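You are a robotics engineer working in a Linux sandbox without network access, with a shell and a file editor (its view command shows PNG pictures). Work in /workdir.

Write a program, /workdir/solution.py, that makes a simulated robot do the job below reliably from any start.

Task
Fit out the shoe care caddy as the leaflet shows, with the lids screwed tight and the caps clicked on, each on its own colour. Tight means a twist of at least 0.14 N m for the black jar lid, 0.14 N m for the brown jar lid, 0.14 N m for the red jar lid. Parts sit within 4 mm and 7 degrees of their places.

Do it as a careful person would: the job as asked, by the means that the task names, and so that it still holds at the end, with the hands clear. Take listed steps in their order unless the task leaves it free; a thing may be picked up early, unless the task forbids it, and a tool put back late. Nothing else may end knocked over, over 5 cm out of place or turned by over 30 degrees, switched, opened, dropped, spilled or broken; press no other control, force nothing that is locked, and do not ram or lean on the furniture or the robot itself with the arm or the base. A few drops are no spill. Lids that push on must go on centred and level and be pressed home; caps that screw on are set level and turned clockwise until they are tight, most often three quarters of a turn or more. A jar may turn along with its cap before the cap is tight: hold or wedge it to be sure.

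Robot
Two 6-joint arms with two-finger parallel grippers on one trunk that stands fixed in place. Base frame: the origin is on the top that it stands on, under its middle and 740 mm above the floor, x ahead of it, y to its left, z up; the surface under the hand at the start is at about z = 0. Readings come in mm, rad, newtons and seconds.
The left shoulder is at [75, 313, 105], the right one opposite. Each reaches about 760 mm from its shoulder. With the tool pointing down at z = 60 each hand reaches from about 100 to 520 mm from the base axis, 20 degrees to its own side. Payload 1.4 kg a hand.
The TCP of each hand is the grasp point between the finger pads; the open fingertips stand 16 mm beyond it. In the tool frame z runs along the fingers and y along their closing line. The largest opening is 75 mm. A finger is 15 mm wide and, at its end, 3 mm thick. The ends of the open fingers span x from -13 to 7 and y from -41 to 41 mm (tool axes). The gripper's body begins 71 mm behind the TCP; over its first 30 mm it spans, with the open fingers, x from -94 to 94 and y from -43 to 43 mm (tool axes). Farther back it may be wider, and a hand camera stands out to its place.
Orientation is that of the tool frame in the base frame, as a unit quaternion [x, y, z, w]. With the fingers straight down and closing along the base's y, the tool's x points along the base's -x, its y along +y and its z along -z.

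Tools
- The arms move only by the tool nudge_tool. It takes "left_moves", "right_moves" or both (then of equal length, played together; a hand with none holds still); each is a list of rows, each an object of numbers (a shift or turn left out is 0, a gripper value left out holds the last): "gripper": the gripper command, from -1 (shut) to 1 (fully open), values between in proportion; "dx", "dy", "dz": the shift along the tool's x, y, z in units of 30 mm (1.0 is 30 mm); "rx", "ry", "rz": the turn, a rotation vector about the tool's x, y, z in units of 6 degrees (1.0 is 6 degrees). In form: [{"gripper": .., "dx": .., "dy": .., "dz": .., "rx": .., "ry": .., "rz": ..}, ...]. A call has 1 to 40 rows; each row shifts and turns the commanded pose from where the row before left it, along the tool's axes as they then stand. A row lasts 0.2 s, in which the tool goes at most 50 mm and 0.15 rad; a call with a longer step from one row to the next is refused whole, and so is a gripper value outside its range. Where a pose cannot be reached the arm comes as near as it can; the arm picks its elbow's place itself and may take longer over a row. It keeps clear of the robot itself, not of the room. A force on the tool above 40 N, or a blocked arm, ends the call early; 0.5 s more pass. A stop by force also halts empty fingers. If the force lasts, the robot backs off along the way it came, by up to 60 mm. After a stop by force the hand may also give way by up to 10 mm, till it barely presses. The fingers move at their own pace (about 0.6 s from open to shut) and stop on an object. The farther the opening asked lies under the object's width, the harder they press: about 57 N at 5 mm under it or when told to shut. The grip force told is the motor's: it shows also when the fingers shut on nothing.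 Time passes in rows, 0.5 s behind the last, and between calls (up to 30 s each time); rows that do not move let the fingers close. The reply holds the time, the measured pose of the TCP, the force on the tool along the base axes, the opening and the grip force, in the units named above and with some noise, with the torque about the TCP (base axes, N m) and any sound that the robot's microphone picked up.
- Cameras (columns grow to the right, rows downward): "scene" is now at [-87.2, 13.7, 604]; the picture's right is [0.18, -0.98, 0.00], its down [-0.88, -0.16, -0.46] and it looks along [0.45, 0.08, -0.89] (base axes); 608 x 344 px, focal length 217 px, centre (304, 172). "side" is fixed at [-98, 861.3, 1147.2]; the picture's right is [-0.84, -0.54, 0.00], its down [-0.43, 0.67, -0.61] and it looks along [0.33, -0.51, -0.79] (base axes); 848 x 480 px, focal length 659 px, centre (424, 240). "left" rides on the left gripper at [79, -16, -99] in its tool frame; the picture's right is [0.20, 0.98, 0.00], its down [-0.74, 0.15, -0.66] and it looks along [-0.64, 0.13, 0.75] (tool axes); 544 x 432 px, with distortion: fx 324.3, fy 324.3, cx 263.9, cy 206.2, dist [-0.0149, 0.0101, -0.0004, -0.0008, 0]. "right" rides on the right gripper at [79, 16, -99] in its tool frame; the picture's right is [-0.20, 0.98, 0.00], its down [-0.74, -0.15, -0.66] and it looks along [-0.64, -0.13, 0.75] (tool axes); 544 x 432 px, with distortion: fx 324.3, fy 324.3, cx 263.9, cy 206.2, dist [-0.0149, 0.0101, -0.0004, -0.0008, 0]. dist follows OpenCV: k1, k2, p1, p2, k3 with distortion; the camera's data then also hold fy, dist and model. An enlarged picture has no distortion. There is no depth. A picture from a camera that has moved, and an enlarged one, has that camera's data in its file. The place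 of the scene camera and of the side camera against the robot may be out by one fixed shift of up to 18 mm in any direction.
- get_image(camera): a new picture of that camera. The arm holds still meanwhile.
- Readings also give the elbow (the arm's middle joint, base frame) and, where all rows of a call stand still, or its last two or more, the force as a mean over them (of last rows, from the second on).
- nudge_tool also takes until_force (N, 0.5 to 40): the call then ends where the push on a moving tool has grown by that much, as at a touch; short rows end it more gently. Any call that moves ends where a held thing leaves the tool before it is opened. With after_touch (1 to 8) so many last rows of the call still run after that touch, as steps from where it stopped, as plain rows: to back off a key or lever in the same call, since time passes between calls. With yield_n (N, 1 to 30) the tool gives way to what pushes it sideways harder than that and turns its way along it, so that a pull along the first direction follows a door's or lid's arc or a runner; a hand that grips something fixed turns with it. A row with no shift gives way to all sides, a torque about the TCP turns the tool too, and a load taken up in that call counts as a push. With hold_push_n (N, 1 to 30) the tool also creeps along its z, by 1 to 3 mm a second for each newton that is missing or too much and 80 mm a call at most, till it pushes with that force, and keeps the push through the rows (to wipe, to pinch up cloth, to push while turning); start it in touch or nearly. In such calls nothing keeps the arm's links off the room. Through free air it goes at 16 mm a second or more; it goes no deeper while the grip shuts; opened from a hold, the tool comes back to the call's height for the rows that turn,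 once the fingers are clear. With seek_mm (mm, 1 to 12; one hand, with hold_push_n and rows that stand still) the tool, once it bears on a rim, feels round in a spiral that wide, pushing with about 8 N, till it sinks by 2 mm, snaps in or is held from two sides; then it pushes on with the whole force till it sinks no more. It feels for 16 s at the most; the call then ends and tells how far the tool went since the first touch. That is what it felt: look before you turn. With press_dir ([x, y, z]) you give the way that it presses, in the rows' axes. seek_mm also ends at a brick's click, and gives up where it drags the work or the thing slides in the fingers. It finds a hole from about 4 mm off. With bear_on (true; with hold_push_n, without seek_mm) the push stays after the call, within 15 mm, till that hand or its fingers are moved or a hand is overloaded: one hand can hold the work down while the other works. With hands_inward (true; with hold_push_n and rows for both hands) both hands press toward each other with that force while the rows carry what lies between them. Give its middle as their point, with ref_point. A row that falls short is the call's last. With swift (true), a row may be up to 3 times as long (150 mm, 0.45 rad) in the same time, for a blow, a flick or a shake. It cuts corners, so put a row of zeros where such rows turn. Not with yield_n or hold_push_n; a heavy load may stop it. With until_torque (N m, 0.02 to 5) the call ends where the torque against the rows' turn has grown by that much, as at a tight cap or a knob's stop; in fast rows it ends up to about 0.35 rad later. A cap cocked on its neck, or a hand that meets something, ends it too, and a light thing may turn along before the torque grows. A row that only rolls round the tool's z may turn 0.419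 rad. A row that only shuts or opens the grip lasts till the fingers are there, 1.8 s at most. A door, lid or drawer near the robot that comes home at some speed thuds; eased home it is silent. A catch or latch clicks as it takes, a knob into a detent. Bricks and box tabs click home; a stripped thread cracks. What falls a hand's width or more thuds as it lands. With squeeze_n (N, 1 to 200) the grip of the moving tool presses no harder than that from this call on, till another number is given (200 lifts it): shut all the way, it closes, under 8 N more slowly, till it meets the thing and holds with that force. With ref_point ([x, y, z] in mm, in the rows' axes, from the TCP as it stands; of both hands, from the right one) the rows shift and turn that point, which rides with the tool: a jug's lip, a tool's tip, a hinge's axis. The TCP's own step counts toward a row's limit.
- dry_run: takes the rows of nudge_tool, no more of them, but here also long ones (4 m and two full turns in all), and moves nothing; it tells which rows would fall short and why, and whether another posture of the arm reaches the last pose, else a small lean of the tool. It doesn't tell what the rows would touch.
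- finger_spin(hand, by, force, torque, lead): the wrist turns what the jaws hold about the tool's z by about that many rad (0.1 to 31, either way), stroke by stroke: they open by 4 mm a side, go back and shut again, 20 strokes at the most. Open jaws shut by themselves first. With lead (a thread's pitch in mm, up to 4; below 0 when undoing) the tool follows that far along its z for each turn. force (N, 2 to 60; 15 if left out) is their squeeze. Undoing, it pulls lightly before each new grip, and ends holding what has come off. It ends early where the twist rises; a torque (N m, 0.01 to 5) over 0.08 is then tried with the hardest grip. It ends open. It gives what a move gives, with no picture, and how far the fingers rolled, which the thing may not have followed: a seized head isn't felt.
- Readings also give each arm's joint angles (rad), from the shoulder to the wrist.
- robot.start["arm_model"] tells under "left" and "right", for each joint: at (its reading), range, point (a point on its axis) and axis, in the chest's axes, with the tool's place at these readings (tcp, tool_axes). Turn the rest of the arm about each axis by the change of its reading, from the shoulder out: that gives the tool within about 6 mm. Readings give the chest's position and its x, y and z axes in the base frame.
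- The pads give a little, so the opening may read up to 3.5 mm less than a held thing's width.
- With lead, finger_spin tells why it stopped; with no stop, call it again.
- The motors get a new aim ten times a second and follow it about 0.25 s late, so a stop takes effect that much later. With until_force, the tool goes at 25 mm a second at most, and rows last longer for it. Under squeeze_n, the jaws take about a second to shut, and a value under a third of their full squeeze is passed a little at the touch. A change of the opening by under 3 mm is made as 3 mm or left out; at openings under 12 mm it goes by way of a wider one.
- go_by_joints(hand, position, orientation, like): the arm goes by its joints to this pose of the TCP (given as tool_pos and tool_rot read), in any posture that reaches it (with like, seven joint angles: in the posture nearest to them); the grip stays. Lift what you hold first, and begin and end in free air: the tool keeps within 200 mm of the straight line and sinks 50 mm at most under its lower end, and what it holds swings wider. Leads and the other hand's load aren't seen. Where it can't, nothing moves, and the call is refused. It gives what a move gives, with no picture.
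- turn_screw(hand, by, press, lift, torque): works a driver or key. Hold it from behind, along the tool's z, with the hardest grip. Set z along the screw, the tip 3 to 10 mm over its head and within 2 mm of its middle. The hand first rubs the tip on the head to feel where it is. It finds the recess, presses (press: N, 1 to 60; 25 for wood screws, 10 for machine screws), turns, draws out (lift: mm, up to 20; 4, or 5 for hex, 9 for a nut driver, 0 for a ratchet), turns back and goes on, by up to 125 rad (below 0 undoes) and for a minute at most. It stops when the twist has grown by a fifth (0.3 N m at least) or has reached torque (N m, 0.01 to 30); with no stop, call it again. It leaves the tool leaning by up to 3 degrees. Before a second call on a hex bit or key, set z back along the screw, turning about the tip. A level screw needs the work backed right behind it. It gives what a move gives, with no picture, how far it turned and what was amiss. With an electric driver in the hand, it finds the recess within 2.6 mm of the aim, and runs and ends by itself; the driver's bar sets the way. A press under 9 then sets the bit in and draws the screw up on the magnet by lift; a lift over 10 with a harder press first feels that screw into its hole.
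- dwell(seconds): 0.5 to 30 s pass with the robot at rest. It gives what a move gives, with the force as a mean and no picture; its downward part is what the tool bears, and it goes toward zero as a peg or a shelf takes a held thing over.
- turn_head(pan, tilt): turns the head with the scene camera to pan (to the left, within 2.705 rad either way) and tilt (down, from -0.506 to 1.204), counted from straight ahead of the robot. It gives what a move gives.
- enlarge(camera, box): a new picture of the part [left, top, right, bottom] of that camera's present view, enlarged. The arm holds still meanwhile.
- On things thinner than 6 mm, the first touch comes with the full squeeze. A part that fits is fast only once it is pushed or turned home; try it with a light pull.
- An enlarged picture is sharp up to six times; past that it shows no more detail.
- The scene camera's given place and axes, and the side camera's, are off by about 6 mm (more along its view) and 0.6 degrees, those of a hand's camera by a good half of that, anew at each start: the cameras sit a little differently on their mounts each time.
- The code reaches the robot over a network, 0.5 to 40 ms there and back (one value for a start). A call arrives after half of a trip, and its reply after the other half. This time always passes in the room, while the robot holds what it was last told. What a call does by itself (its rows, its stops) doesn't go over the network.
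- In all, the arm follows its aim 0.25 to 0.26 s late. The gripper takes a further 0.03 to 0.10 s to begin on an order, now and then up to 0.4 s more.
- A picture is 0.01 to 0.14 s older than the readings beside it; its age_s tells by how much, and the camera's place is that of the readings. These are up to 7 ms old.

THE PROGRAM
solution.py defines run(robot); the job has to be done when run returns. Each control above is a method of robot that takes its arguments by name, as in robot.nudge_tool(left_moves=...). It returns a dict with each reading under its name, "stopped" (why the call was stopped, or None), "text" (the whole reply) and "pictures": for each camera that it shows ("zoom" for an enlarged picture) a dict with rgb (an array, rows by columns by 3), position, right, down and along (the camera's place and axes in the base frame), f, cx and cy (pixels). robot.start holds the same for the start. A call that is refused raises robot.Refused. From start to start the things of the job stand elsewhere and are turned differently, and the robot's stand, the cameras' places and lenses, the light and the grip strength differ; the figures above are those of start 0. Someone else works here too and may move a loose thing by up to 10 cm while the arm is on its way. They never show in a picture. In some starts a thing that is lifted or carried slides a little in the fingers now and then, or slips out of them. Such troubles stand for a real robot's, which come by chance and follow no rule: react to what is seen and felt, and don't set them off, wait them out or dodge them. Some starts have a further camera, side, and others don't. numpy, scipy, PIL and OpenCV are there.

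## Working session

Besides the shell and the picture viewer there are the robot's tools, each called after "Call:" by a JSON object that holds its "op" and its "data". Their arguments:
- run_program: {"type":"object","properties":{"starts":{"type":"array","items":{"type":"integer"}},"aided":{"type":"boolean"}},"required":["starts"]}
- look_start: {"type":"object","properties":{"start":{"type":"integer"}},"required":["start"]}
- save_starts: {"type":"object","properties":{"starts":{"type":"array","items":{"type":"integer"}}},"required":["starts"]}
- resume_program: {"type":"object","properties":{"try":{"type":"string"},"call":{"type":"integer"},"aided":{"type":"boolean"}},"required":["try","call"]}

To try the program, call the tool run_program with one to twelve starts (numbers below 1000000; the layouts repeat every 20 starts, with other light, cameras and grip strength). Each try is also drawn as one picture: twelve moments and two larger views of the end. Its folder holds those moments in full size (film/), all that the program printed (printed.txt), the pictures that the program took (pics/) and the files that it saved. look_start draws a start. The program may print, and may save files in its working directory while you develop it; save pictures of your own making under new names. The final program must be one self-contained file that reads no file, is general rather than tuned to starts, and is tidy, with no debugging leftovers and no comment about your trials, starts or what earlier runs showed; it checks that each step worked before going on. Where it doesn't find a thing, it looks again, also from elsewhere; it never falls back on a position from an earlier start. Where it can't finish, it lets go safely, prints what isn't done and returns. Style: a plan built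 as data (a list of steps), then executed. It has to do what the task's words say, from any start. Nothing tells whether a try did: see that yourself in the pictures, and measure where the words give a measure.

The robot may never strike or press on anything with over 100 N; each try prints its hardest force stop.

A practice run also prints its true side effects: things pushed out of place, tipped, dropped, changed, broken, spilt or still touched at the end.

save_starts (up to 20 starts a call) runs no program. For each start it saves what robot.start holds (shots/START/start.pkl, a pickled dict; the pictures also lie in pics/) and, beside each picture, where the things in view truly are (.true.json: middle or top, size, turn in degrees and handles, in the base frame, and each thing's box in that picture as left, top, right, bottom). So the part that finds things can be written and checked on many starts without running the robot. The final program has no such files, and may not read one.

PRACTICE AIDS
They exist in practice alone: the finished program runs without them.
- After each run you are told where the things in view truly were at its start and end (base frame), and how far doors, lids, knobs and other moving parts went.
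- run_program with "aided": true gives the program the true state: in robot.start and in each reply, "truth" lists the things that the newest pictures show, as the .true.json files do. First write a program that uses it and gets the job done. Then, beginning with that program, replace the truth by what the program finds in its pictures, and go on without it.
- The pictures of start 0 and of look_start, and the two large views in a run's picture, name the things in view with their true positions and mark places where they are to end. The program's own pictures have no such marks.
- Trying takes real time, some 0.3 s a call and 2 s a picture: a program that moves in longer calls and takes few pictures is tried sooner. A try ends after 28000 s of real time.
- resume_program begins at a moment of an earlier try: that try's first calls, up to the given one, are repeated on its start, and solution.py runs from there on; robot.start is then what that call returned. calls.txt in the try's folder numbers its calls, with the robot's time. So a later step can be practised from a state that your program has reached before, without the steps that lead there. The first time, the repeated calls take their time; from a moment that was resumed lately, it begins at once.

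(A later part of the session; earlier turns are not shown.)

View /workdir/pics/m.png

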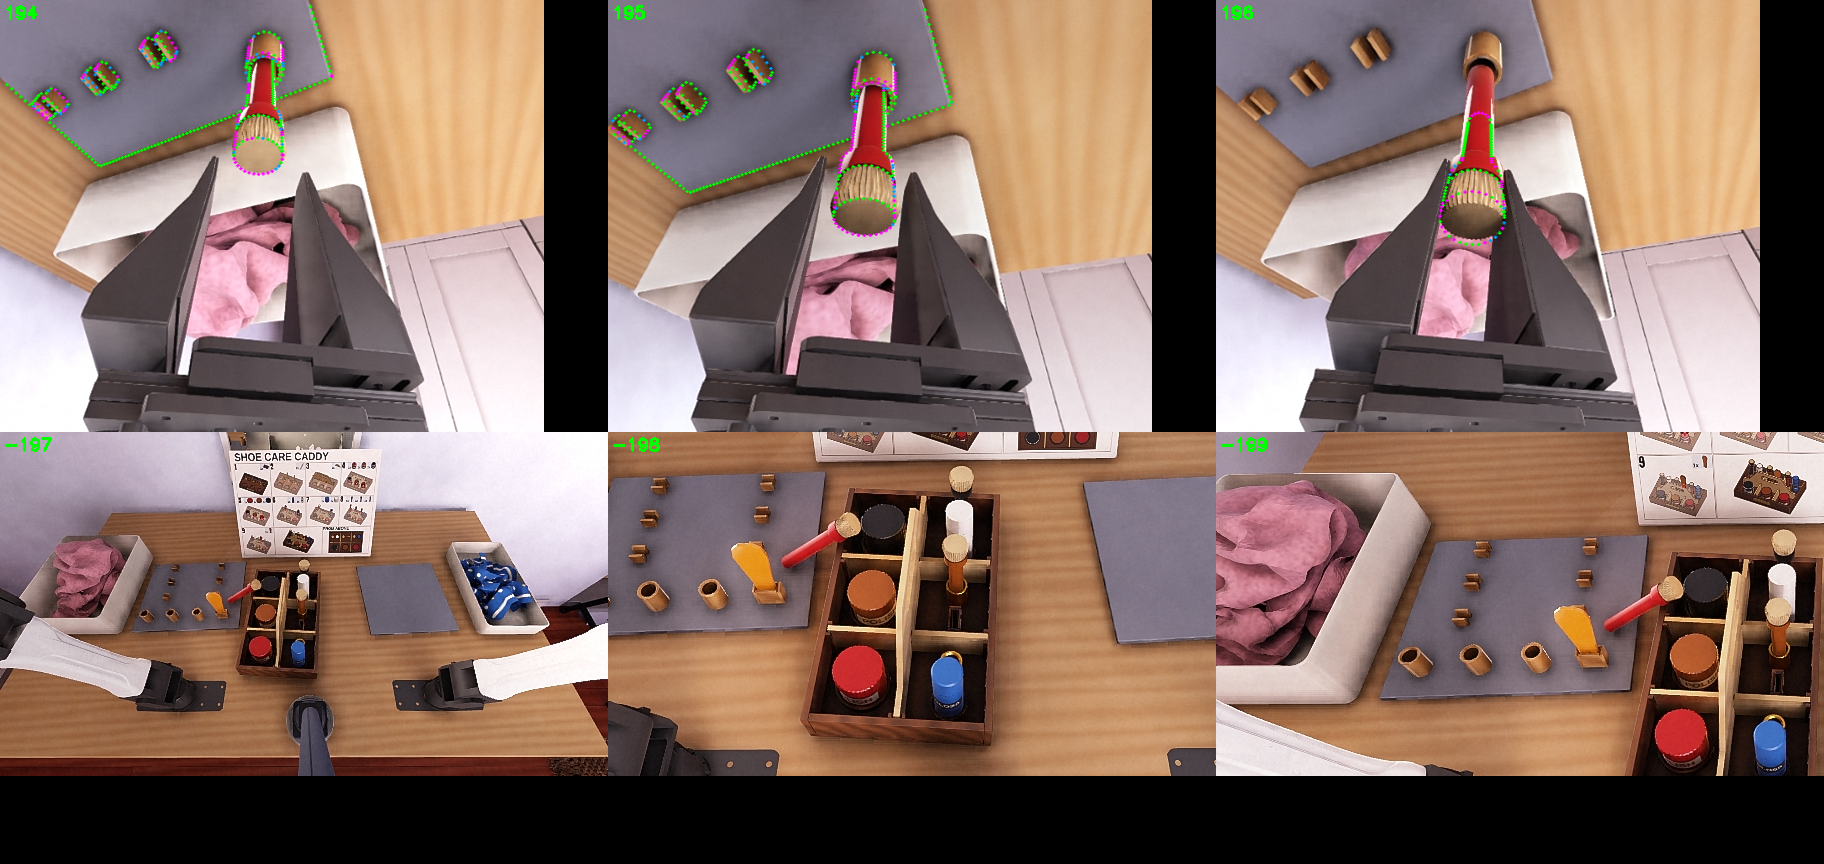

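```bash
cd /workdir/dev && W=300 ./lg 039_start5 "^turning" | grep -v "^view\|fit v" | sed -E 's/ w=.*ff=[0-9.]+//' | grep -n "TROUBLE\|^turning\|out of reach\|^stroke\|^leg" | cut -c1-330 | head -40;  W=300 ./lg 039_start5 "^turning" | grep -v "^view\|fit v" | sed -E 's/ w=.*ff=[0-9.]+//' | grep -B8 -A5 -m1 TROUBLE
```

```text
1:turning right cost 8.1 sweep 40 [0.64 0. -0.77]
13:stroke 40 twist 0.03 F (0.0, 0.0, 0.0) [0.22 -0.35 37.43] [169.0, 190.0, 31.0] y-60 t0 [169.0, 190.0, 53.0] y7 t0
20:stroke 80 twist 0.05 F (0.0, 0.0, 0.0) [-0.01 0.1 36.98] [168.0, 190.0, 31.0] y-63 t0 [168.0, 190.0, 53.0] y-33 t0
27:stroke 120 twist 0.03 F (0.0, 0.0, 0.0) [-0.08 0.46 36.79] [168.0, 191.0, 31.0] y-63 t0 [168.0, 191.0, 53.0] y-74 t0
36:stroke 160 twist 0.05 F (0.0, 0.0, 0.0) [-0.01 -0.47 36.72] [169.0, 190.0, 31.0] y-64 t0 [169.0, 190.0, 52.0] y-114 t0
43:stroke 200 twist 0.06 F (0.0, 0.0, 0.0) [0.09 -0.22 36.06] [168.0, 190.0, 31.0] y-64 t0 [168.0, 190.0, 52.0] y-154 t0
50:stroke 240 twist 0.06 F (0.0, 0.0, 0.0) [-0.53 -0.8 36.11] [168.0, 190.0, 31.0] y-65 t0 [168.0, 190.0, 52.0] y165 t0
57:stroke 280 twist 0.03 F (0.0, 0.0, 0.0) [0. -0. 35.7] [168.0, 191.0, 31.0] y-65 t0 [168.0, 191.0, 51.0] y125 t0
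65:stroke 320 twist 0.03 F (0.0, 0.0, 0.0) [0. -0. 35.37] [168.0, 191.0, 31.0] y-66 t0 [168.0, 191.0, 51.0] y84 t0
72:stroke 360 twist 0.05 F (0.0, 0.0, 0.0) [-0.38 -0.68 35.23] [169.0, 190.0, 31.0] y-67 t0 [169.0, 190.0, 51.0] y44 t0
80:stroke 400 twist 0.06 F (0.0, 0.0, 0.0) [-0.37 -0.07 34.8] [169.0, 191.0, 31.0] y-67 t0 [169.0, 191.0, 50.0] y3 t0
88:stroke 440 twist 0.12 F (0.0, 0.0, 0.0) [-0.42 -0.79 34.6] [169.0, 190.0, 31.0] y-69 t0 [169.0, 190.0, 50.0] y-37 t0
96:stroke 480 twist 0.10 F (0.0, 0.0, 0.0) [0. -0. 34.3] [169.0, 190.0, 31.0] y-93 t0 [169.0, 190.0, 50.0] y-76 t0
101:#301 t=586.2 r n=13 tool=[158.58 181.78 40.52] F=[-3.7 -3. 29.6] M=[-0.01 -0.47 0.11] right hand out of reach, approached as far as the arm can: row 10 (row 10: the arm would meet the robot's body; short by 4.0 mm and 0.07 rad)
102:TROUBLE black lid the right arm fell short of its aim
108:TROUBLE black lid row 1 steps farther than a row can; nothing moved
113:turning right cost 7.9 sweep 40 [0.64 0. -0.77]
125:stroke 40 twist 0.13 F (0.0, 0.0, 0.0) [-1.58 -0.14 35.42] [169.0, 191.0, 31.0] y-153 t0 [169.0, 191.0, 50.0] y-136 t0
132:stroke 80 twist 0.10 F (0.0, 0.0, 0.0) [-0.95 -0.53 35.39] [170.0, 191.0, 31.0] y167 t0 [170.0, 191.0, 50.0] y-176 t0
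140:stroke 120 twist 0.05 F (0.0, 0.0, 0.0) [-1.03 0.33 35.4] [169.0, 192.0, 31.0] y127 t0 [169.0, 192.0, 50.0] y144 t0
149:stroke 160 twist 0.14 F (0.0, 0.0, 0.0) [0. 0. 36.68] [169.0, 191.0, 31.0] y88 t0 [169.0, 191.0, 50.0] y104 t0
156:stroke 200 twist 0.06 F (0.0, 0.0, 0.0) [0. 0. 36.36] [170.0, 192.0, 31.0] y48 t0 [170.0, 192.0, 50.0] y64 t0
163:stroke 240 twist 0.06 F (0.0, 0.0, 0.0) [-1.36 -0.84 35.] [169.0, 190.0, 31.0] y7 t0 [169.0, 190.0, 50.0] y24 t0
170:stroke 280 twist 0.10 F (0.0, 0.0, 0.0) [-0.74 -0.12 35.09] [170.0, 191.0, 31.0] y-33 t0 [170.0, 191.0, 50.0] y-16 t0
177:stroke 320 twist 0.03 F (0.0, 0.0, 0.0) [-0.66 0.04 34.54] [169.0, 192.0, 31.0] y-74 t0 [169.0, 192.0, 50.0] y-57 t0
185:stroke 360 twist 0.07 F (0.0, 0.0, 0.0) [-0.54 -0.69 34.58] [170.0, 191.0, 31.0] y-114 t0 [170.0, 191.0, 50.0] y-97 t0
189:#398 t=727.9 r n=13 tool=[159.73 183.32 44.79] F=[-2.6 -0.4 26.3] M=[-0.2 -0.3 0.28] right hand out of reach, approached as far as the arm can: row 10 (row 10: the arm would meet the robot's body; short by 3.0 mm and 0.052 rad)
190:TROUBLE black lid the right arm fell short of its aim
195:TROUBLE black lid there is no free way for the right arm
200:TROUBLE black lid row 1 steps farther than a row can; nothing moved
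205:turning right cost 7.9 sweep 40 [0.64 0. -0.77]
208:TROUBLE black lid the black lid is not where it was
214:turning right cost 8.0 sweep 40 [0.64 0. -0.77]
217:TROUBLE black lid the black lid is not where it was
#294 t=575.9 r n=1 g=59.0 tool=[160.54 187.08 54.19] F=[-0.6 -0.9 -0.3] M=[0.03 0. -0.01] 
#295 t=578.0 r n=8 tool=[162.81 182.51 54.43] F=[-0.2 1.4 -0.5] M=[-0.01 0.01 0.02] 
stroke 480 twist 0.10 F (0.0, 0.0, 0.0) [0. -0. 34.3] [169.0, 190.0, 31.0] y-93 t0 [169.0, 190.0, 50.0] y-76 t0
#297 t=580.1 r n=1 {'squeeze_n': 200} g=0.0 tool=[162.59 182.72 54.21] F=[0.6 0.9 0.3] M=[0. -0.03 0.] 
#298 t=581.9 r n=6 tool=[160.57 177.1 43.07] F=[-3.7 -2. 23.7] M=[0.2 -0.33 -0.01] 
#299 t=582.9 r n=2 tool=[159.68 176.97 40.23] F=[-1.7 -3.1 26.] M=[0.2 -0.36 -0.01] 
#300 t=583.6 r n=1 tool=[160.27 176.46 39.57] F=[-1.7 -3.3 30.6] M=[0.15 -0.27 -0.02] 
#301 t=586.2 r n=13 tool=[158.58 181.78 40.52] F=[-3.7 -3. 29.6] M=[-0.01 -0.47 0.11] right hand out of reach, approached as far as the arm can: row 10 (row 10: the arm would meet the robot's body; short by 4.0 mm and 0.07 rad)
TROUBLE black lid the right arm fell short of its aim
=== checkpoint 301 trouble
#302 t=586.9 l n=1 tool=[31.13 696.77 234.9] F=[-0.3 1.3 0.3] M=[-0.02 -0.01 0.01] 
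#303 t=589.3 r n=9 tool=[161.75 185.26 51.47] F=[-4.3 -1.6 15.4] M=[-0.27 -0.08 -0.13] 
#304 t=590.2 r n=1 g=57.4 tool=[160.32 182.14 41.3] F=[-1. 1.8 3.] M=[-0.1 -0.02 -0.03] 
#305 t=599.2 r n=40 tool=[284.86 -660.47 252.89] F=[-0.7 1.6 -1.5] M=[-0.02 0. -0.04] 
```

```bash
cd /workdir/dev && W=150 ./lg 039_start4 "^leg blue bottle" | head -26; grep -n "fit.*blue cap\|spot blue cap\|TROUBLE\|^missing\|^found" ../runs/039_start1/log.txt | sed -n '1,200p' | cut -c1-130 | awk 'NR>6' | grep -v "share 0.00 n 0" | head -40
```

```text
leg blue bottle right to None costs [np.float64(9.4), np.float64(7.2)] hold [-7.53 0. 41.64] [0.98 0. 0.17]
#558 t=998.8 r n=18 g=42.0 tool=[499.31 -301.55 65.32] F=[2.2 -0.1 0.7] M=[0.02 0.02 -0.01] w=41.8 ff=0.1 
view 151 #559 cam=[404.19 -285.94 152.07] f=324
 fit v151 mat: share 0.89 n 9 blur 2.2 d [-2.48 -0.26 -0.37] [0.02 0.11 -0.] chi 1.9
 fit v151 blue bottle: share 0.53 n 98 blur 2.8 d [-1.86 -1.76 -2.64] [0.27 0.63 0.01] chi 3.2
 fit v151 blue bottle: share 0.44 n 94 blur 13.0 d [-5.46 -0.43 -7.48] [0.05 2.15 0.] chi 1.6
#560 t=999.7 r n=1 tool=[497.9 -301.33 66.42] F=[1.7 0.2 0.] M=[-0.03 0.06 0.04] w=41.8 ff=0.0 
#561 t=1001.9 r n=8 tool=[506.45 -301. 23.52] F=[0.7 0.7 0.1] M=[0.04 0.01 -0.01] w=41.8 ff=0.0 
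view 152 #562 cam=[410.78 -284.97 109.6] f=324
 fit v152 mat: share 0.62 n 16 blur 1.3 d [-1.8 -0.18 -0.86] [-0.04 -0.1 0.06] chi 2.2
 fit v152 mat: share 0.87 n 15 blur 13.1 d [-2.72 1.62 -0.04] [-0. -0. 0.36] chi 0.5
 fit v152 blue bottle: share 0.35 n 95 blur 2.0 d [-1.96 -1.35 -0.93] [-0.09 -0.07 0.13] chi 3.3
 fit v152 blue bottle: share 0.32 n 88 blur 15.9 d [-2.44 -0.37 -7.54] [0.01 0.89 0.] chi 1.4
TROUBLE blue bottle the blue bottle is not between the fingers
=== checkpoint 562 trouble
#563 t=1002.9 l n=1 tool=[22.06 682.89 233.93] F=[0.2 0.2 0.] M=[0. 0. -0.01] w=58.6 ff=0.0 
#564 t=1003.6 r n=1 tool=[507.22 -301.2 23.95] F=[-0.9 -0.8 -0.1] M=[0.02 -0.01 0.02] w=41.8 ff=0.0 
#565 t=1009.5 r n=26 tool=[30.85 -691.33 235.3] F=[-0.1 2.3 -1.9] M=[-0.04 -0.01 -0.02] w=41.8 ff=0.1 
view 153 #566 cam=[-91.84 7.41 622.7] f=222
view 154 #567 cam=[-91.84 7.41 622.7] f=600
 fit v154 caddy: share 0.78 n 1718 blur 0.2 d [0.14 -0.05 -0.08] [0.01 0.01 -0.01] chi 1.3
view 155 #568 cam=[-91.83 7.4 622.69] f=600
 fit v155 rack: share 0.90 n 791 blur 0.2 d [-0.1 0.11 -0.21] [-0.02 -0.04 0.] chi 1.0
view 156 #569 cam=[-91.86 7.33 622.66] f=600
 fit v156 mat: share 0.77 n 286 blur 0.2 d [-0.15 0.35 0.26] [-0.08 -0.03 -0.11] chi 1.8
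view 157 #570 cam=[-91.84 7.19 622.66] f=800
194:   fit v10 blue cap: share 0.61 n 70 blur 3.7 d [ 3.79 -0.09  0.03] [-0.    2.73  0.  ] chi 0.9
195:   fit v10 blue cap: share 0.52 n 61 blur 3.7 d [ 0.59 -0.02 -0.19] [-0.   -0.12  0.  ] chi 0.1
196:   spot blue cap 0.33 [ 483.97 -280.63   14.88] [0. 1. 0.]
197:   fit v10 blue cap: share 0.58 n 70 blur 3.7 d [ 1.59  0.03 -2.45] [0.   1.26 0.  ] chi 0.6
198:   fit v10 blue cap: share 0.61 n 73 blur 3.7 d [0.58 0.01 0.06] [0.   0.03 0.  ] chi 0.1
199:   spot blue cap 0.43 [ 499.9  -258.36   14.91] [ 0.  1. -0.]
200:   fit v10 blue cap: share 0.90 n 116 blur 3.3 d [ 2.79  2.86 -0.08] [-0.   -0.01  0.03] chi 0.9
201:   fit v10 blue cap: share 0.90 n 116 blur 3.3 d [0.09 0.05 0.01] [ 0.   -0.01 -0.  ] chi 0.1
202:   spot blue cap 0.62 [ 496.88 -270.91   24.59] [-0. -0. -1.]
203:   fit v10 blue cap: share 0.94 n 128 blur 3.3 d [ 0.   -0.    0.02] [-0.   -0.01 -0.  ] chi 0.1
305:   fit v24 blue cap: share 0.83 n 101 blur 0.7 d [-0.91  2.49 -2.34] [ 0.03  0.24 -0.01] chi 4.5
306:   fit v24 blue cap: share 0.80 n 103 blur 3.8 d [-3.78  1.57  0.01] [ 0.02 -0.06  0.01] chi 1.2
307:   fit v24 blue cap: share 0.80 n 103 blur 3.9 d [-0.17 -0.06  0.24] [ 0.02 -0.08  0.02] chi 0.3
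308:   fit v24 blue cap: share 0.62 n 102 blur 4.3 d [-2.91  0.    2.38] [-0.01 31.84 -0.02] chi 4.1
309:   fit v24 blue cap: share 0.82 n 102 blur 4.4 d [-5.18 -0.39  0.66] [ 0.01 14.46 -0.02] chi 2.3
310:   fit v24 blue cap: share 0.70 n 109 blur 3.8 d [-1.96 -0.98  1.02] [ 0.   -0.15  0.04] chi 1.1
311:   fit v24 blue cap: share 0.70 n 109 blur 3.8 d [-0.07 -0.03  0.92] [-0.   -0.13  0.04] chi 0.8
313:   fit v24 blue cap: share 0.80 n 105 blur 3.9 d [0.06 0.05 0.2 ] [ 0.02 -0.07  0.02] chi 0.3
1249:   fit v145 blue cap: share 0.15 n 115 blur 0.6 d [-0.    0.22  0.04] [ 0.01 -0.02  0.02] chi 0.4
1250:   fit v145 blue cap: share 0.39 n 114 blur 5.8 d [-7.99 -4.79 -0.04] [-0.    0.01  0.  ] chi 1.6
1251:TROUBLE white bottle the blue cap is not where it was
1272:missing white cap [394.0, -325.0, 55.0] y-114 t0
1299:found white cap True [ 385.39 -144.6    14.92] [-0.  1. -0.]
1301:   fit v160 blue cap: share 0.25 n 124 blur 0.5 d [ 0.05  0.28 -0.06] [-0.  0.  0.] chi 0.5
1302:   fit v160 blue cap: share 0.36 n 124 blur 5.3 d [ 7.48 -5.33  0.03] [-0.  0. -0.] chi 1.5
1303:missing blue cap [428.0, -415.0, 55.0] y161 t0
1311:   fit v162 blue cap: share 0.90 n 33 blur 3.0 d [ 0.12  1.83 -0.02] [ 0. -0.  0.] chi 0.5
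1312:   fit v162 blue cap: share 1.00 n 28 blur 2.9 d [-0.16  0.23 -0.  ] [ 0. -0.  0.] chi 0.1
1313:   spot blue cap 0.42 [ 421.96 -425.94    8.  ] [0. 0. 1.]
1314:   fit v162 blue cap: share 0.93 n 27 blur 3.0 d [-0.75 -2.77  0.04] [ 0.  0. -0.] chi 0.8
1315:   fit v162 blue cap: share 0.92 n 48 blur 2.7 d [-0.28 -0.26  0.01] [0. 0. 0.] chi 0.1
1316:   spot blue cap 0.63 [ 420.98 -424.97   32.59] [ 0. -0. -1.]
1317:   fit v162 blue cap: share 0.90 n 51 blur 2.7 d [-0.    0.01  0.  ] [0. 0. 0.] chi 0.0
1318:found blue cap True [ 420.97 -424.98   32.6 ] [ 0. -0. -1.]
1326:   fit v168 blue cap: share 0.77 n 50 blur 0.5 d [ 0.12 -0.04  0.07] [ 0.02  0.01 -0.04] chi 0.3
1374:   fit v176 blue cap: share 0.89 n 34 blur 0.7 d [0.38 0.52 0.48] [-0.    0.04  0.01] chi 1.0
1375:TROUBLE blue bottle the blue bottle is not where it was
1393:   fit v183 blue cap: share 1.00 n 34 blur 0.2 d [-0.03 -0.03  0.04] [ 0.  0. -0.] chi 0.4
1400:   fit v184 blue cap: share 0.91 n 30 blur 0.5 d [0.23 0.32 0.39] [-0.01  0.02 -0.01] chi 0.6
1401:TROUBLE blue bottle the blue bottle is not where it was
```

```bash
cd /workdir; ls; wc -l dev/*.py; cat solution.py
```

```text
dev
frozen
pics
runs
shots
solution.py
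start0
tab.py
tab.txt
    69 dev/basic.py
   176 dev/belief.py
    15 dev/build.py
    30 dev/bundle.py
    36 dev/c1.py
    25 dev/crop.py
    11 dev/d2.py
    30 dev/dbg.py
    83 dev/devlog.py
    32 dev/dims.py
    44 dev/e1.py
   172 dev/e2.py
    48 dev/e3.py
    26 dev/e4.py
   116 dev/e9.py
     4 dev/ed.py
    13 dev/f1.py
    20 dev/f2.py
    39 dev/f3.py
    14 dev/g0.py
    40 dev/g1.py
    12 dev/g2.py
    19 dev/g3.py
    34 dev/g4.py
    39 dev/g5.py
    30 dev/g6.py
    61 dev/g7.py
    16 dev/h1.py
    13 dev/h2.py
    17 dev/h3.py
    41 dev/h4.py
    46 dev/h5.py
    36 dev/h6.py
   329 dev/handling.py
    16 dev/ins.py
   125 dev/job.py
    27 dev/k0.py
    18 dev/k1.py
   140 dev/kin.py
    40 dev/mock.py
    49 dev/mock2.py
   138 dev/models.py
    18 dev/mont.py
     7 dev/offl.py
    43 dev/p1.py
    18 dev/p2.py
    19 dev/p3.py
   101 dev/parts.py
   297 dev/planning.py
    16 dev/q1.py
    14 dev/q2.py
    18 dev/q3.py
    14 dev/q4.py
     7 dev/q5.py
    11 dev/q6.py
    11 dev/q7.py
    13 dev/q8.py
    16 dev/q9.py
    37 dev/refit.py
   172 dev/rig.py
    23 dev/s1.py
    18 dev/s2.py
    16 dev/s3.py
    21 dev/s4.py
    10 dev/s5.py
    14 dev/s6.py
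    27 dev/s7.py
    20 dev/s9.py
   163 dev/solid.py
    12 dev/spring.py
    22 dev/spring2.py
   351 dev/survey.py
    17 dev/t1.py
    21 dev/t2.py
    16 dev/t3.py
    11 dev/t4.py
    10 dev/t5.py
   381 dev/vision.py
    30 dev/vv.py
    14 dev/vz.py
   138 dev/x.py
  4456 total
import os; os.environ['OMP_NUM_THREADS']='1'
import sys; sys.path.insert(0,'/workdir/frozen')
from job import *
```

```bash
cd /workdir/dev; cat head.txt kin.py solid.py
```

```text
"""Fits out the shoe care caddy.

Every thing has a solid model whose edges are fitted to the pictures.  One filter
corrects the things' poses, the cameras' places and the arms' readings together.
PLAN lists the leaflet's steps; Job works through them and checks each one.
"""
import re
from copy import copy
from dataclasses import dataclass, replace
from functools import lru_cache
from itertools import product

import cv2
import numpy as np
from scipy.linalg import block_diag
from scipy.ndimage import distance_transform_edt
from scipy.spatial import ConvexHull
from scipy.spatial.transform import Rotation
import numpy as np
from scipy.spatial.transform import Rotation

# ---------------------------------------------------------------- geometry

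def rot(axis, angle):
    c, s = np.cos(angle), np.sin(angle)
    if axis == "x":
        return np.array([[1, 0, 0], [0, c, -s], [0, s, c]])
    if axis == "y":
        return np.array([[c, 0, s], [0, 1, 0], [-s, 0, c]])
    return np.array([[c, -s, 0], [s, c, 0], [0, 0, 1]])


def expm(vector):
    return Rotation.from_rotvec(vector).as_matrix()


def logm(matrix):
    return Rotation.from_matrix(matrix[:3, :3]).as_rotvec()


def pose(position=(0, 0, 0), rotation=None):
    out = np.eye(4)
    out[:3, 3] = position
    if rotation is not None:
        out[:3, :3] = rotation
    return out


def inv(frame):
    return pose(-frame[:3, :3].T @ frame[:3, 3], frame[:3, :3].T)


def apply(frame, points):
    return np.asarray(points, float) @ frame[:3, :3].T + frame[:3, 3]


def shifted(frame, shift):
    return pose(frame[:3, 3] + shift, frame[:3, :3])


def unit(vector):
    vector = np.asarray(vector, float)
    return vector / (np.linalg.norm(vector, axis=-1, keepdims=True) + 1e-12)


def wrap(angle):
    return (angle + np.pi) % (2 * np.pi) - np.pi


def blend(a, b, share):
    return pose(a[:3, 3] + share * (b[:3, 3] - a[:3, 3]),
                a[:3, :3] @ expm(share * logm(a[:3, :3].T @ b[:3, :3])))


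def gap(a, b):
    """Distance (mm) and angle (rad) between two poses."""
    return np.linalg.norm(a[:3, 3] - b[:3, 3]), np.linalg.norm(logm(a[:3, :3].T @ b[:3, :3]))


DOWN = np.diag([-1.0, 1.0, -1.0])
UP = np.array([0.0, 0.0, 1.0])
deg = np.radians


def headings(angles):
    return [rot("z", deg(angle)) for angle in angles]


def tool_axes(heading, tilt=0.0, lean=0.0):
    """Fingers down; the camera looks toward heading and the fingers tilt that way."""
    return rot("z", heading) @ rot("x", lean) @ rot("y", -tilt) @ DOWN


# -------------------------------------------------------------- kinematics
# Joints: swing, shoulder, elbow, wrist pitch, wrist lean, roll, all with the
# same sense on both arms.

SIDE = {"left": 1.0, "right": -1.0}
UPPER, FORE, FORE_BEND, WRIST = 264.0, np.hypot(245.0, 60.0), np.arctan2(60.0, 245.0), 74.0
TOOL = np.array([44.0, 0.0, 166.3])
LOW = np.array([-2.4, -1.5, 0.33, -1.5, -1.45, -2.03])
HIGH = np.array([2.4, 2.0, 3.0, 1.52, 1.45, 2.03])
STIFFNESS = np.array([200.0, 260.0, 280.0, 11.5, 9.5, 8.0])  # N m a radian


def joints_of(hand, reading):
    q, s = reading, SIDE[hand]
    return np.array([-s * q[0], q[1], q[3], q[4], s * (q[5] - np.pi / 2), s * q[6]])


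def chain(hand, q):
    """Tool pose, with a point on each joint's axis and those axes."""
    base = np.array([60.0, 300.0 * SIDE[hand], 105.0])
    swing = rot("z", q[0])
    shoulder = base + 20.0 * swing[:, 0]
    elbow = shoulder + UPPER * swing @ rot("y", q[1])[:, 2]
    knuckle = elbow + FORE * swing @ rot("y", q[1] + q[2] - FORE_BEND)[:, 2]
    pitched = swing @ rot("y", q[1] + q[2] + q[3] - np.pi)
    wrist = knuckle - WRIST * pitched[:, 2]
    leaned = pitched @ rot("x", q[4])
    axes = leaned @ rot("z", q[5]) @ DOWN
    points = np.array([base, shoulder, elbow, knuckle, wrist, wrist])
    spins = np.array([UP, swing[:, 1], swing[:, 1], swing[:, 1], pitched[:, 0], leaned[:, 2]])
    return pose(wrist + axes @ TOOL, axes), points, spins


def forward(hand, q):
    return chain(hand, q)[0]


def inverse(hand, tool):
    """Joint angles for a tool pose, or None when it is too far away."""
    wrist = tool[:3, 3] - tool[:3, :3] @ TOOL - [60.0, 300.0 * SIDE[hand], 105.0]
    swing = np.arctan2(wrist[1], wrist[0])
    m = rot("z", -swing) @ tool[:3, :3] @ DOWN
    pitch = np.arctan2(m[0, 2], m[2, 2])
    lean = -np.arcsin(np.clip(m[1, 2], -1, 1))
    roll = np.arctan2(m[1, 0], m[1, 1])
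    r = np.hypot(wrist[0], wrist[1]) - 20.0 + WRIST * np.sin(pitch)
    z = wrist[2] + WRIST * np.cos(pitch)
    cosine = (r * r + z * z - UPPER ** 2 - FORE ** 2) / (2 * UPPER * FORE)
    if abs(cosine) > 1:
        return None
    bend = np.arccos(cosine)
    shoulder = np.arctan2(r, z) - np.arctan2(FORE * np.sin(bend), UPPER + FORE * cosine)
    elbow = bend + FORE_BEND
    return np.array([swing, shoulder, elbow, pitch + np.pi - shoulder - elbow, lean, roll])


def strained(hand, q, point, force):
    """The command at which the soft joints rest at q while this force (N) bears on a point of the tool."""
    _, points, spins = chain(hand, q)
    return q - np.sum(spins * np.cross(point - points, force), 1) / 1000 / STIFFNESS


def slack(q):
    """How far the joints are from their limits (below 0: out of reach)."""
    return -1.0 if q is None else float(min((q - LOW).min(), (HIGH - q).min()))
from kin import *
import cv2
from scipy.ndimage import distance_transform_edt
from scipy.spatial import ConvexHull

# ------------------------------------------------------------------ solids

FAR = 1e6


class Shape:
    """A rigid shape made of convex blocks and of tubes along its z axis.

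    A block is (corners, colour); a tube is (x, y, inner radius, outer radius,
    z0, z1, colour).  A colour is RGB, or a pair of them for tops and sides; NaN if unknown.
    Vague blocks take up room, but have no edges to look for.  On a glossy shape
    any face may be the brightest.
    """

    def __init__(self, blocks=(), tubes=(), step=4.0, vague=(), glossy=False):
        sharp, blocks, self.glossy = len(blocks), [*blocks, *vague], glossy
        self.tubes = np.array([t[:6] for t in tubes], float).reshape(-1, 6)
        self.colours = np.array([self._pair(p[-1]) for p in [*blocks, *tubes]])
        self.palette = np.unique([c for c in self.colours.reshape(-1, 3) if np.isfinite(c).all()], axis=0)
        faces, points, tangents, self.corners = [], [np.zeros((0, 3))], [np.zeros((0, 3))], []
        for corners, _ in blocks:
            corners = np.array(corners, float)
            hull = ConvexHull(corners)
            faces.append(np.unique(hull.equations.round(4) + 0.0, axis=0))
            self.corners.append(corners)
            on = (np.abs(corners @ faces[-1][:, :3].T + faces[-1][:, 3]) < 0.05) & (len(faces) <= sharp)
            for i, j in zip(*np.nonzero(np.triu(on.astype(int) @ on.T >= 2, 1))):
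                count = int(np.linalg.norm(corners[j] - corners[i]) / step + 0.6)
                share = (np.arange(count)[:, None] + 0.5) / max(count, 1)
                points.append(corners[i] + share * (corners[j] - corners[i]))
                tangents.append(np.tile(unit(corners[j] - corners[i]), (count, 1)))
        self.planes = np.tile([0, 0, 1.0, -FAR], (len(faces), max(map(len, faces), default=0), 1))
        for k, face in enumerate(faces):
            self.planes[k, :len(face)] = face
        for x, y, inner, outer, z0, z1 in self.tubes:
            self.corners.append(np.array([(x + outer * np.cos(a), y + outer * np.sin(a), z)
                                          for a in np.arange(12) * np.pi / 6 for z in (z0, z1)]))
            for radius in {inner, outer} - {0.0}:
                a = np.linspace(0, 2 * np.pi, max(20, int(2 * np.pi * radius / step)), endpoint=False)
                for z in (z0, z1):
                    points.append(np.c_[x + radius * np.cos(a), y + radius * np.sin(a), z + 0 * a])
                    tangents.append(np.c_[-np.sin(a), np.cos(a), 0 * a])
        self.points, self.tangents, self.step = np.vstack(points), np.vstack(tangents), step
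        every = np.vstack(self.corners)
        self.low, self.high = every.min(0), every.max(0)
        self.middle = (self.low + self.high) / 2
        self.radius = np.linalg.norm(self.high - self.low) / 2

    @staticmethod
    def _pair(colour):
        colour = np.array(colour, float)
        return colour if colour.ndim == 2 else np.array([colour, 0.8 * colour])

    def edges(self, eye):
        """Points and tangents of the creases, and of the outline seen from eye."""
        points, tangents = [self.points], [self.tangents]
        for x, y, _, outer, z0, z1 in self.tubes:
            away = np.hypot(eye[0] - x, eye[1] - y)
            count = int((z1 - z0) / self.step + 0.5)
            if away > outer and count:
                z = z0 + (np.arange(count) + 0.5) / count * (z1 - z0)
                for sign in (-1, 1):
                    a = np.arctan2(eye[1] - y, eye[0] - x) + sign * np.arccos(outer / away)
                    points.append(np.c_[x + outer * np.cos(a) + 0 * z, y + outer * np.sin(a) + 0 * z, z])
                    tangents.append(np.tile(UP, (count, 1)))
        return np.vstack(points), np.vstack(tangents)

    def cast(self, eye, rays):
        """For each ray: the distance to the first hit, the normal there and the piece hit."""
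        depths, normals = [], []
        with np.errstate(divide="ignore", invalid="ignore"):
            if len(self.planes):
                rate = np.einsum("ki,mpi->kmp", rays, self.planes[..., :3])
                t = -(self.planes[..., :3] @ eye + self.planes[..., 3]) / (rate + 1e-12)
                entries = np.where(rate < -1e-12, t, -FAR)
                first = entries.max(2)
                hit = (first < np.where(rate >= -1e-12, t, FAR).min(2)) & (first > 0)
                depths.append(np.where(hit, first, FAR))
                normals.append(self.planes[np.arange(len(self.planes)), entries.argmax(2), :3])
            if len(self.tubes):
                x, y, inner, outer, z0, z1 = self.tubes.T
                ox, oy = eye[0] - x, eye[1] - y
                dx, dy, dz = rays.T[:, :, None]
                a, b = dx * dx + dy * dy, dx * ox + dy * oy
                best = np.full(b.shape, FAR)
                normal = np.zeros(b.shape + (3,))
                for radius, sign in ((outer, -1), (inner, 1)):
                    t = (-b + sign * np.sqrt(b * b - a * (ox * ox + oy * oy - radius ** 2))) / a
                    z = eye[2] + t * dz
                    hit = (t > 0) & (t < best) & (z >= z0) & (z <= z1) & (radius > 0)
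                    best[hit] = t[hit]
                    normal[hit] = -sign * unit(np.stack([ox + t * dx, oy + t * dy, 0 * t], -1)[hit])
                t = (np.where(dz < 0, z1, z0) - eye[2]) / dz
                off = np.hypot(ox + t * dx, oy + t * dy)
                hit = (t > 0) & (t < best) & (off >= inner) & (off <= outer)
                best[hit] = t[hit]
                normal[hit] = (-np.sign(dz) + 0 * t)[hit][:, None] * UP
                depths.append(best)
                normals.append(normal)
        depths, normals = np.hstack(depths), np.hstack(normals)
        piece, row = depths.argmin(1), np.arange(len(rays))
        return depths[row, piece], normals[row, piece], piece

    def distance(self, points):
        """A lower bound of the distance from each point to the shape (below 0: inside)."""
        best = np.full(len(points), FAR)
        if len(self.planes):
            out = np.einsum("ki,mpi->kmp", points, self.planes[..., :3]) + self.planes[..., 3]
            best = out.max(2).min(1)
        if len(self.tubes):
            x, y, inner, outer, z0, z1 = self.tubes.T
            off = np.hypot(points[:, :1] - x, points[:, 1:2] - y)
            across = np.maximum(off - outer, np.where(inner > 0, inner - off, -FAR))
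            along = np.maximum(z0 - points[:, 2:], points[:, 2:] - z1)
            out = np.where((across > 0) & (along > 0), np.hypot(across, along), np.maximum(across, along))
            best = np.minimum(best, out.min(1))
        return best


def joined(bodies):
    """One shape, without edges, of several upright bodies."""
    blocks, tubes = [], []
    for shape, frame in bodies:
        count, (x, y, z) = len(shape.planes), frame[:3, 3]
        blocks += [(apply(frame, corners), colour) for corners, colour in zip(shape.corners[:count], shape.colours)]
        tubes += [(*tube, colour) for tube, colour in zip(shape.tubes + [x, y, 0, 0, z, z], shape.colours[count:])]
    return Shape(tubes=tubes, vague=blocks, step=FAR)


def box(x0, x1, y0, y1, z0, z1):
    return np.array([(x, y, z) for x in (x0, x1) for y in (y0, y1) for z in (z0, z1)], float)


def plate(outline, thickness):
    """Corners of an upright plate with this convex outline in x and z."""
    return [(x, y, z) for x, z in outline for y in (-thickness / 2, thickness / 2)]


TABLE_COLOUR = np.array([180.0, 138.0, 90.0])


def trace(bodies, eye, rays, flat=False):
    """Distance, expected colour and body number (-1: the table) along each ray.
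    With flat, each face has either the colour of a top or that of a side."""
    depth = np.where(rays[:, 2] < -0.02, eye[2] / np.maximum(-rays[:, 2], 0.02), FAR / 2)
    colour = np.tile(TABLE_COLOUR, (len(rays), 1))
    owner = np.full(len(rays), -1)
    for number, (shape, frame) in enumerate(bodies):
        to = apply(frame, shape.middle) - eye
        near = np.nonzero(to @ to - np.maximum(rays @ to, 0) ** 2 < shape.radius ** 2)[0]
        if not len(near):
            continue
        t, normal, piece = shape.cast(apply(inv(frame), eye), rays[near] @ frame[:3, :3])
        first = t < depth[near]
        rows, lit = near[first], np.clip(normal[first] @ frame[2, :3], 0, 1)[:, None]
        depth[rows], owner[rows], lit = t[first], number, lit.round() if flat else lit
        colour[rows] = lit * shape.colours[piece[first], 0] + (1 - lit) * shape.colours[piece[first], 1]
    return depth, colour, owner
```

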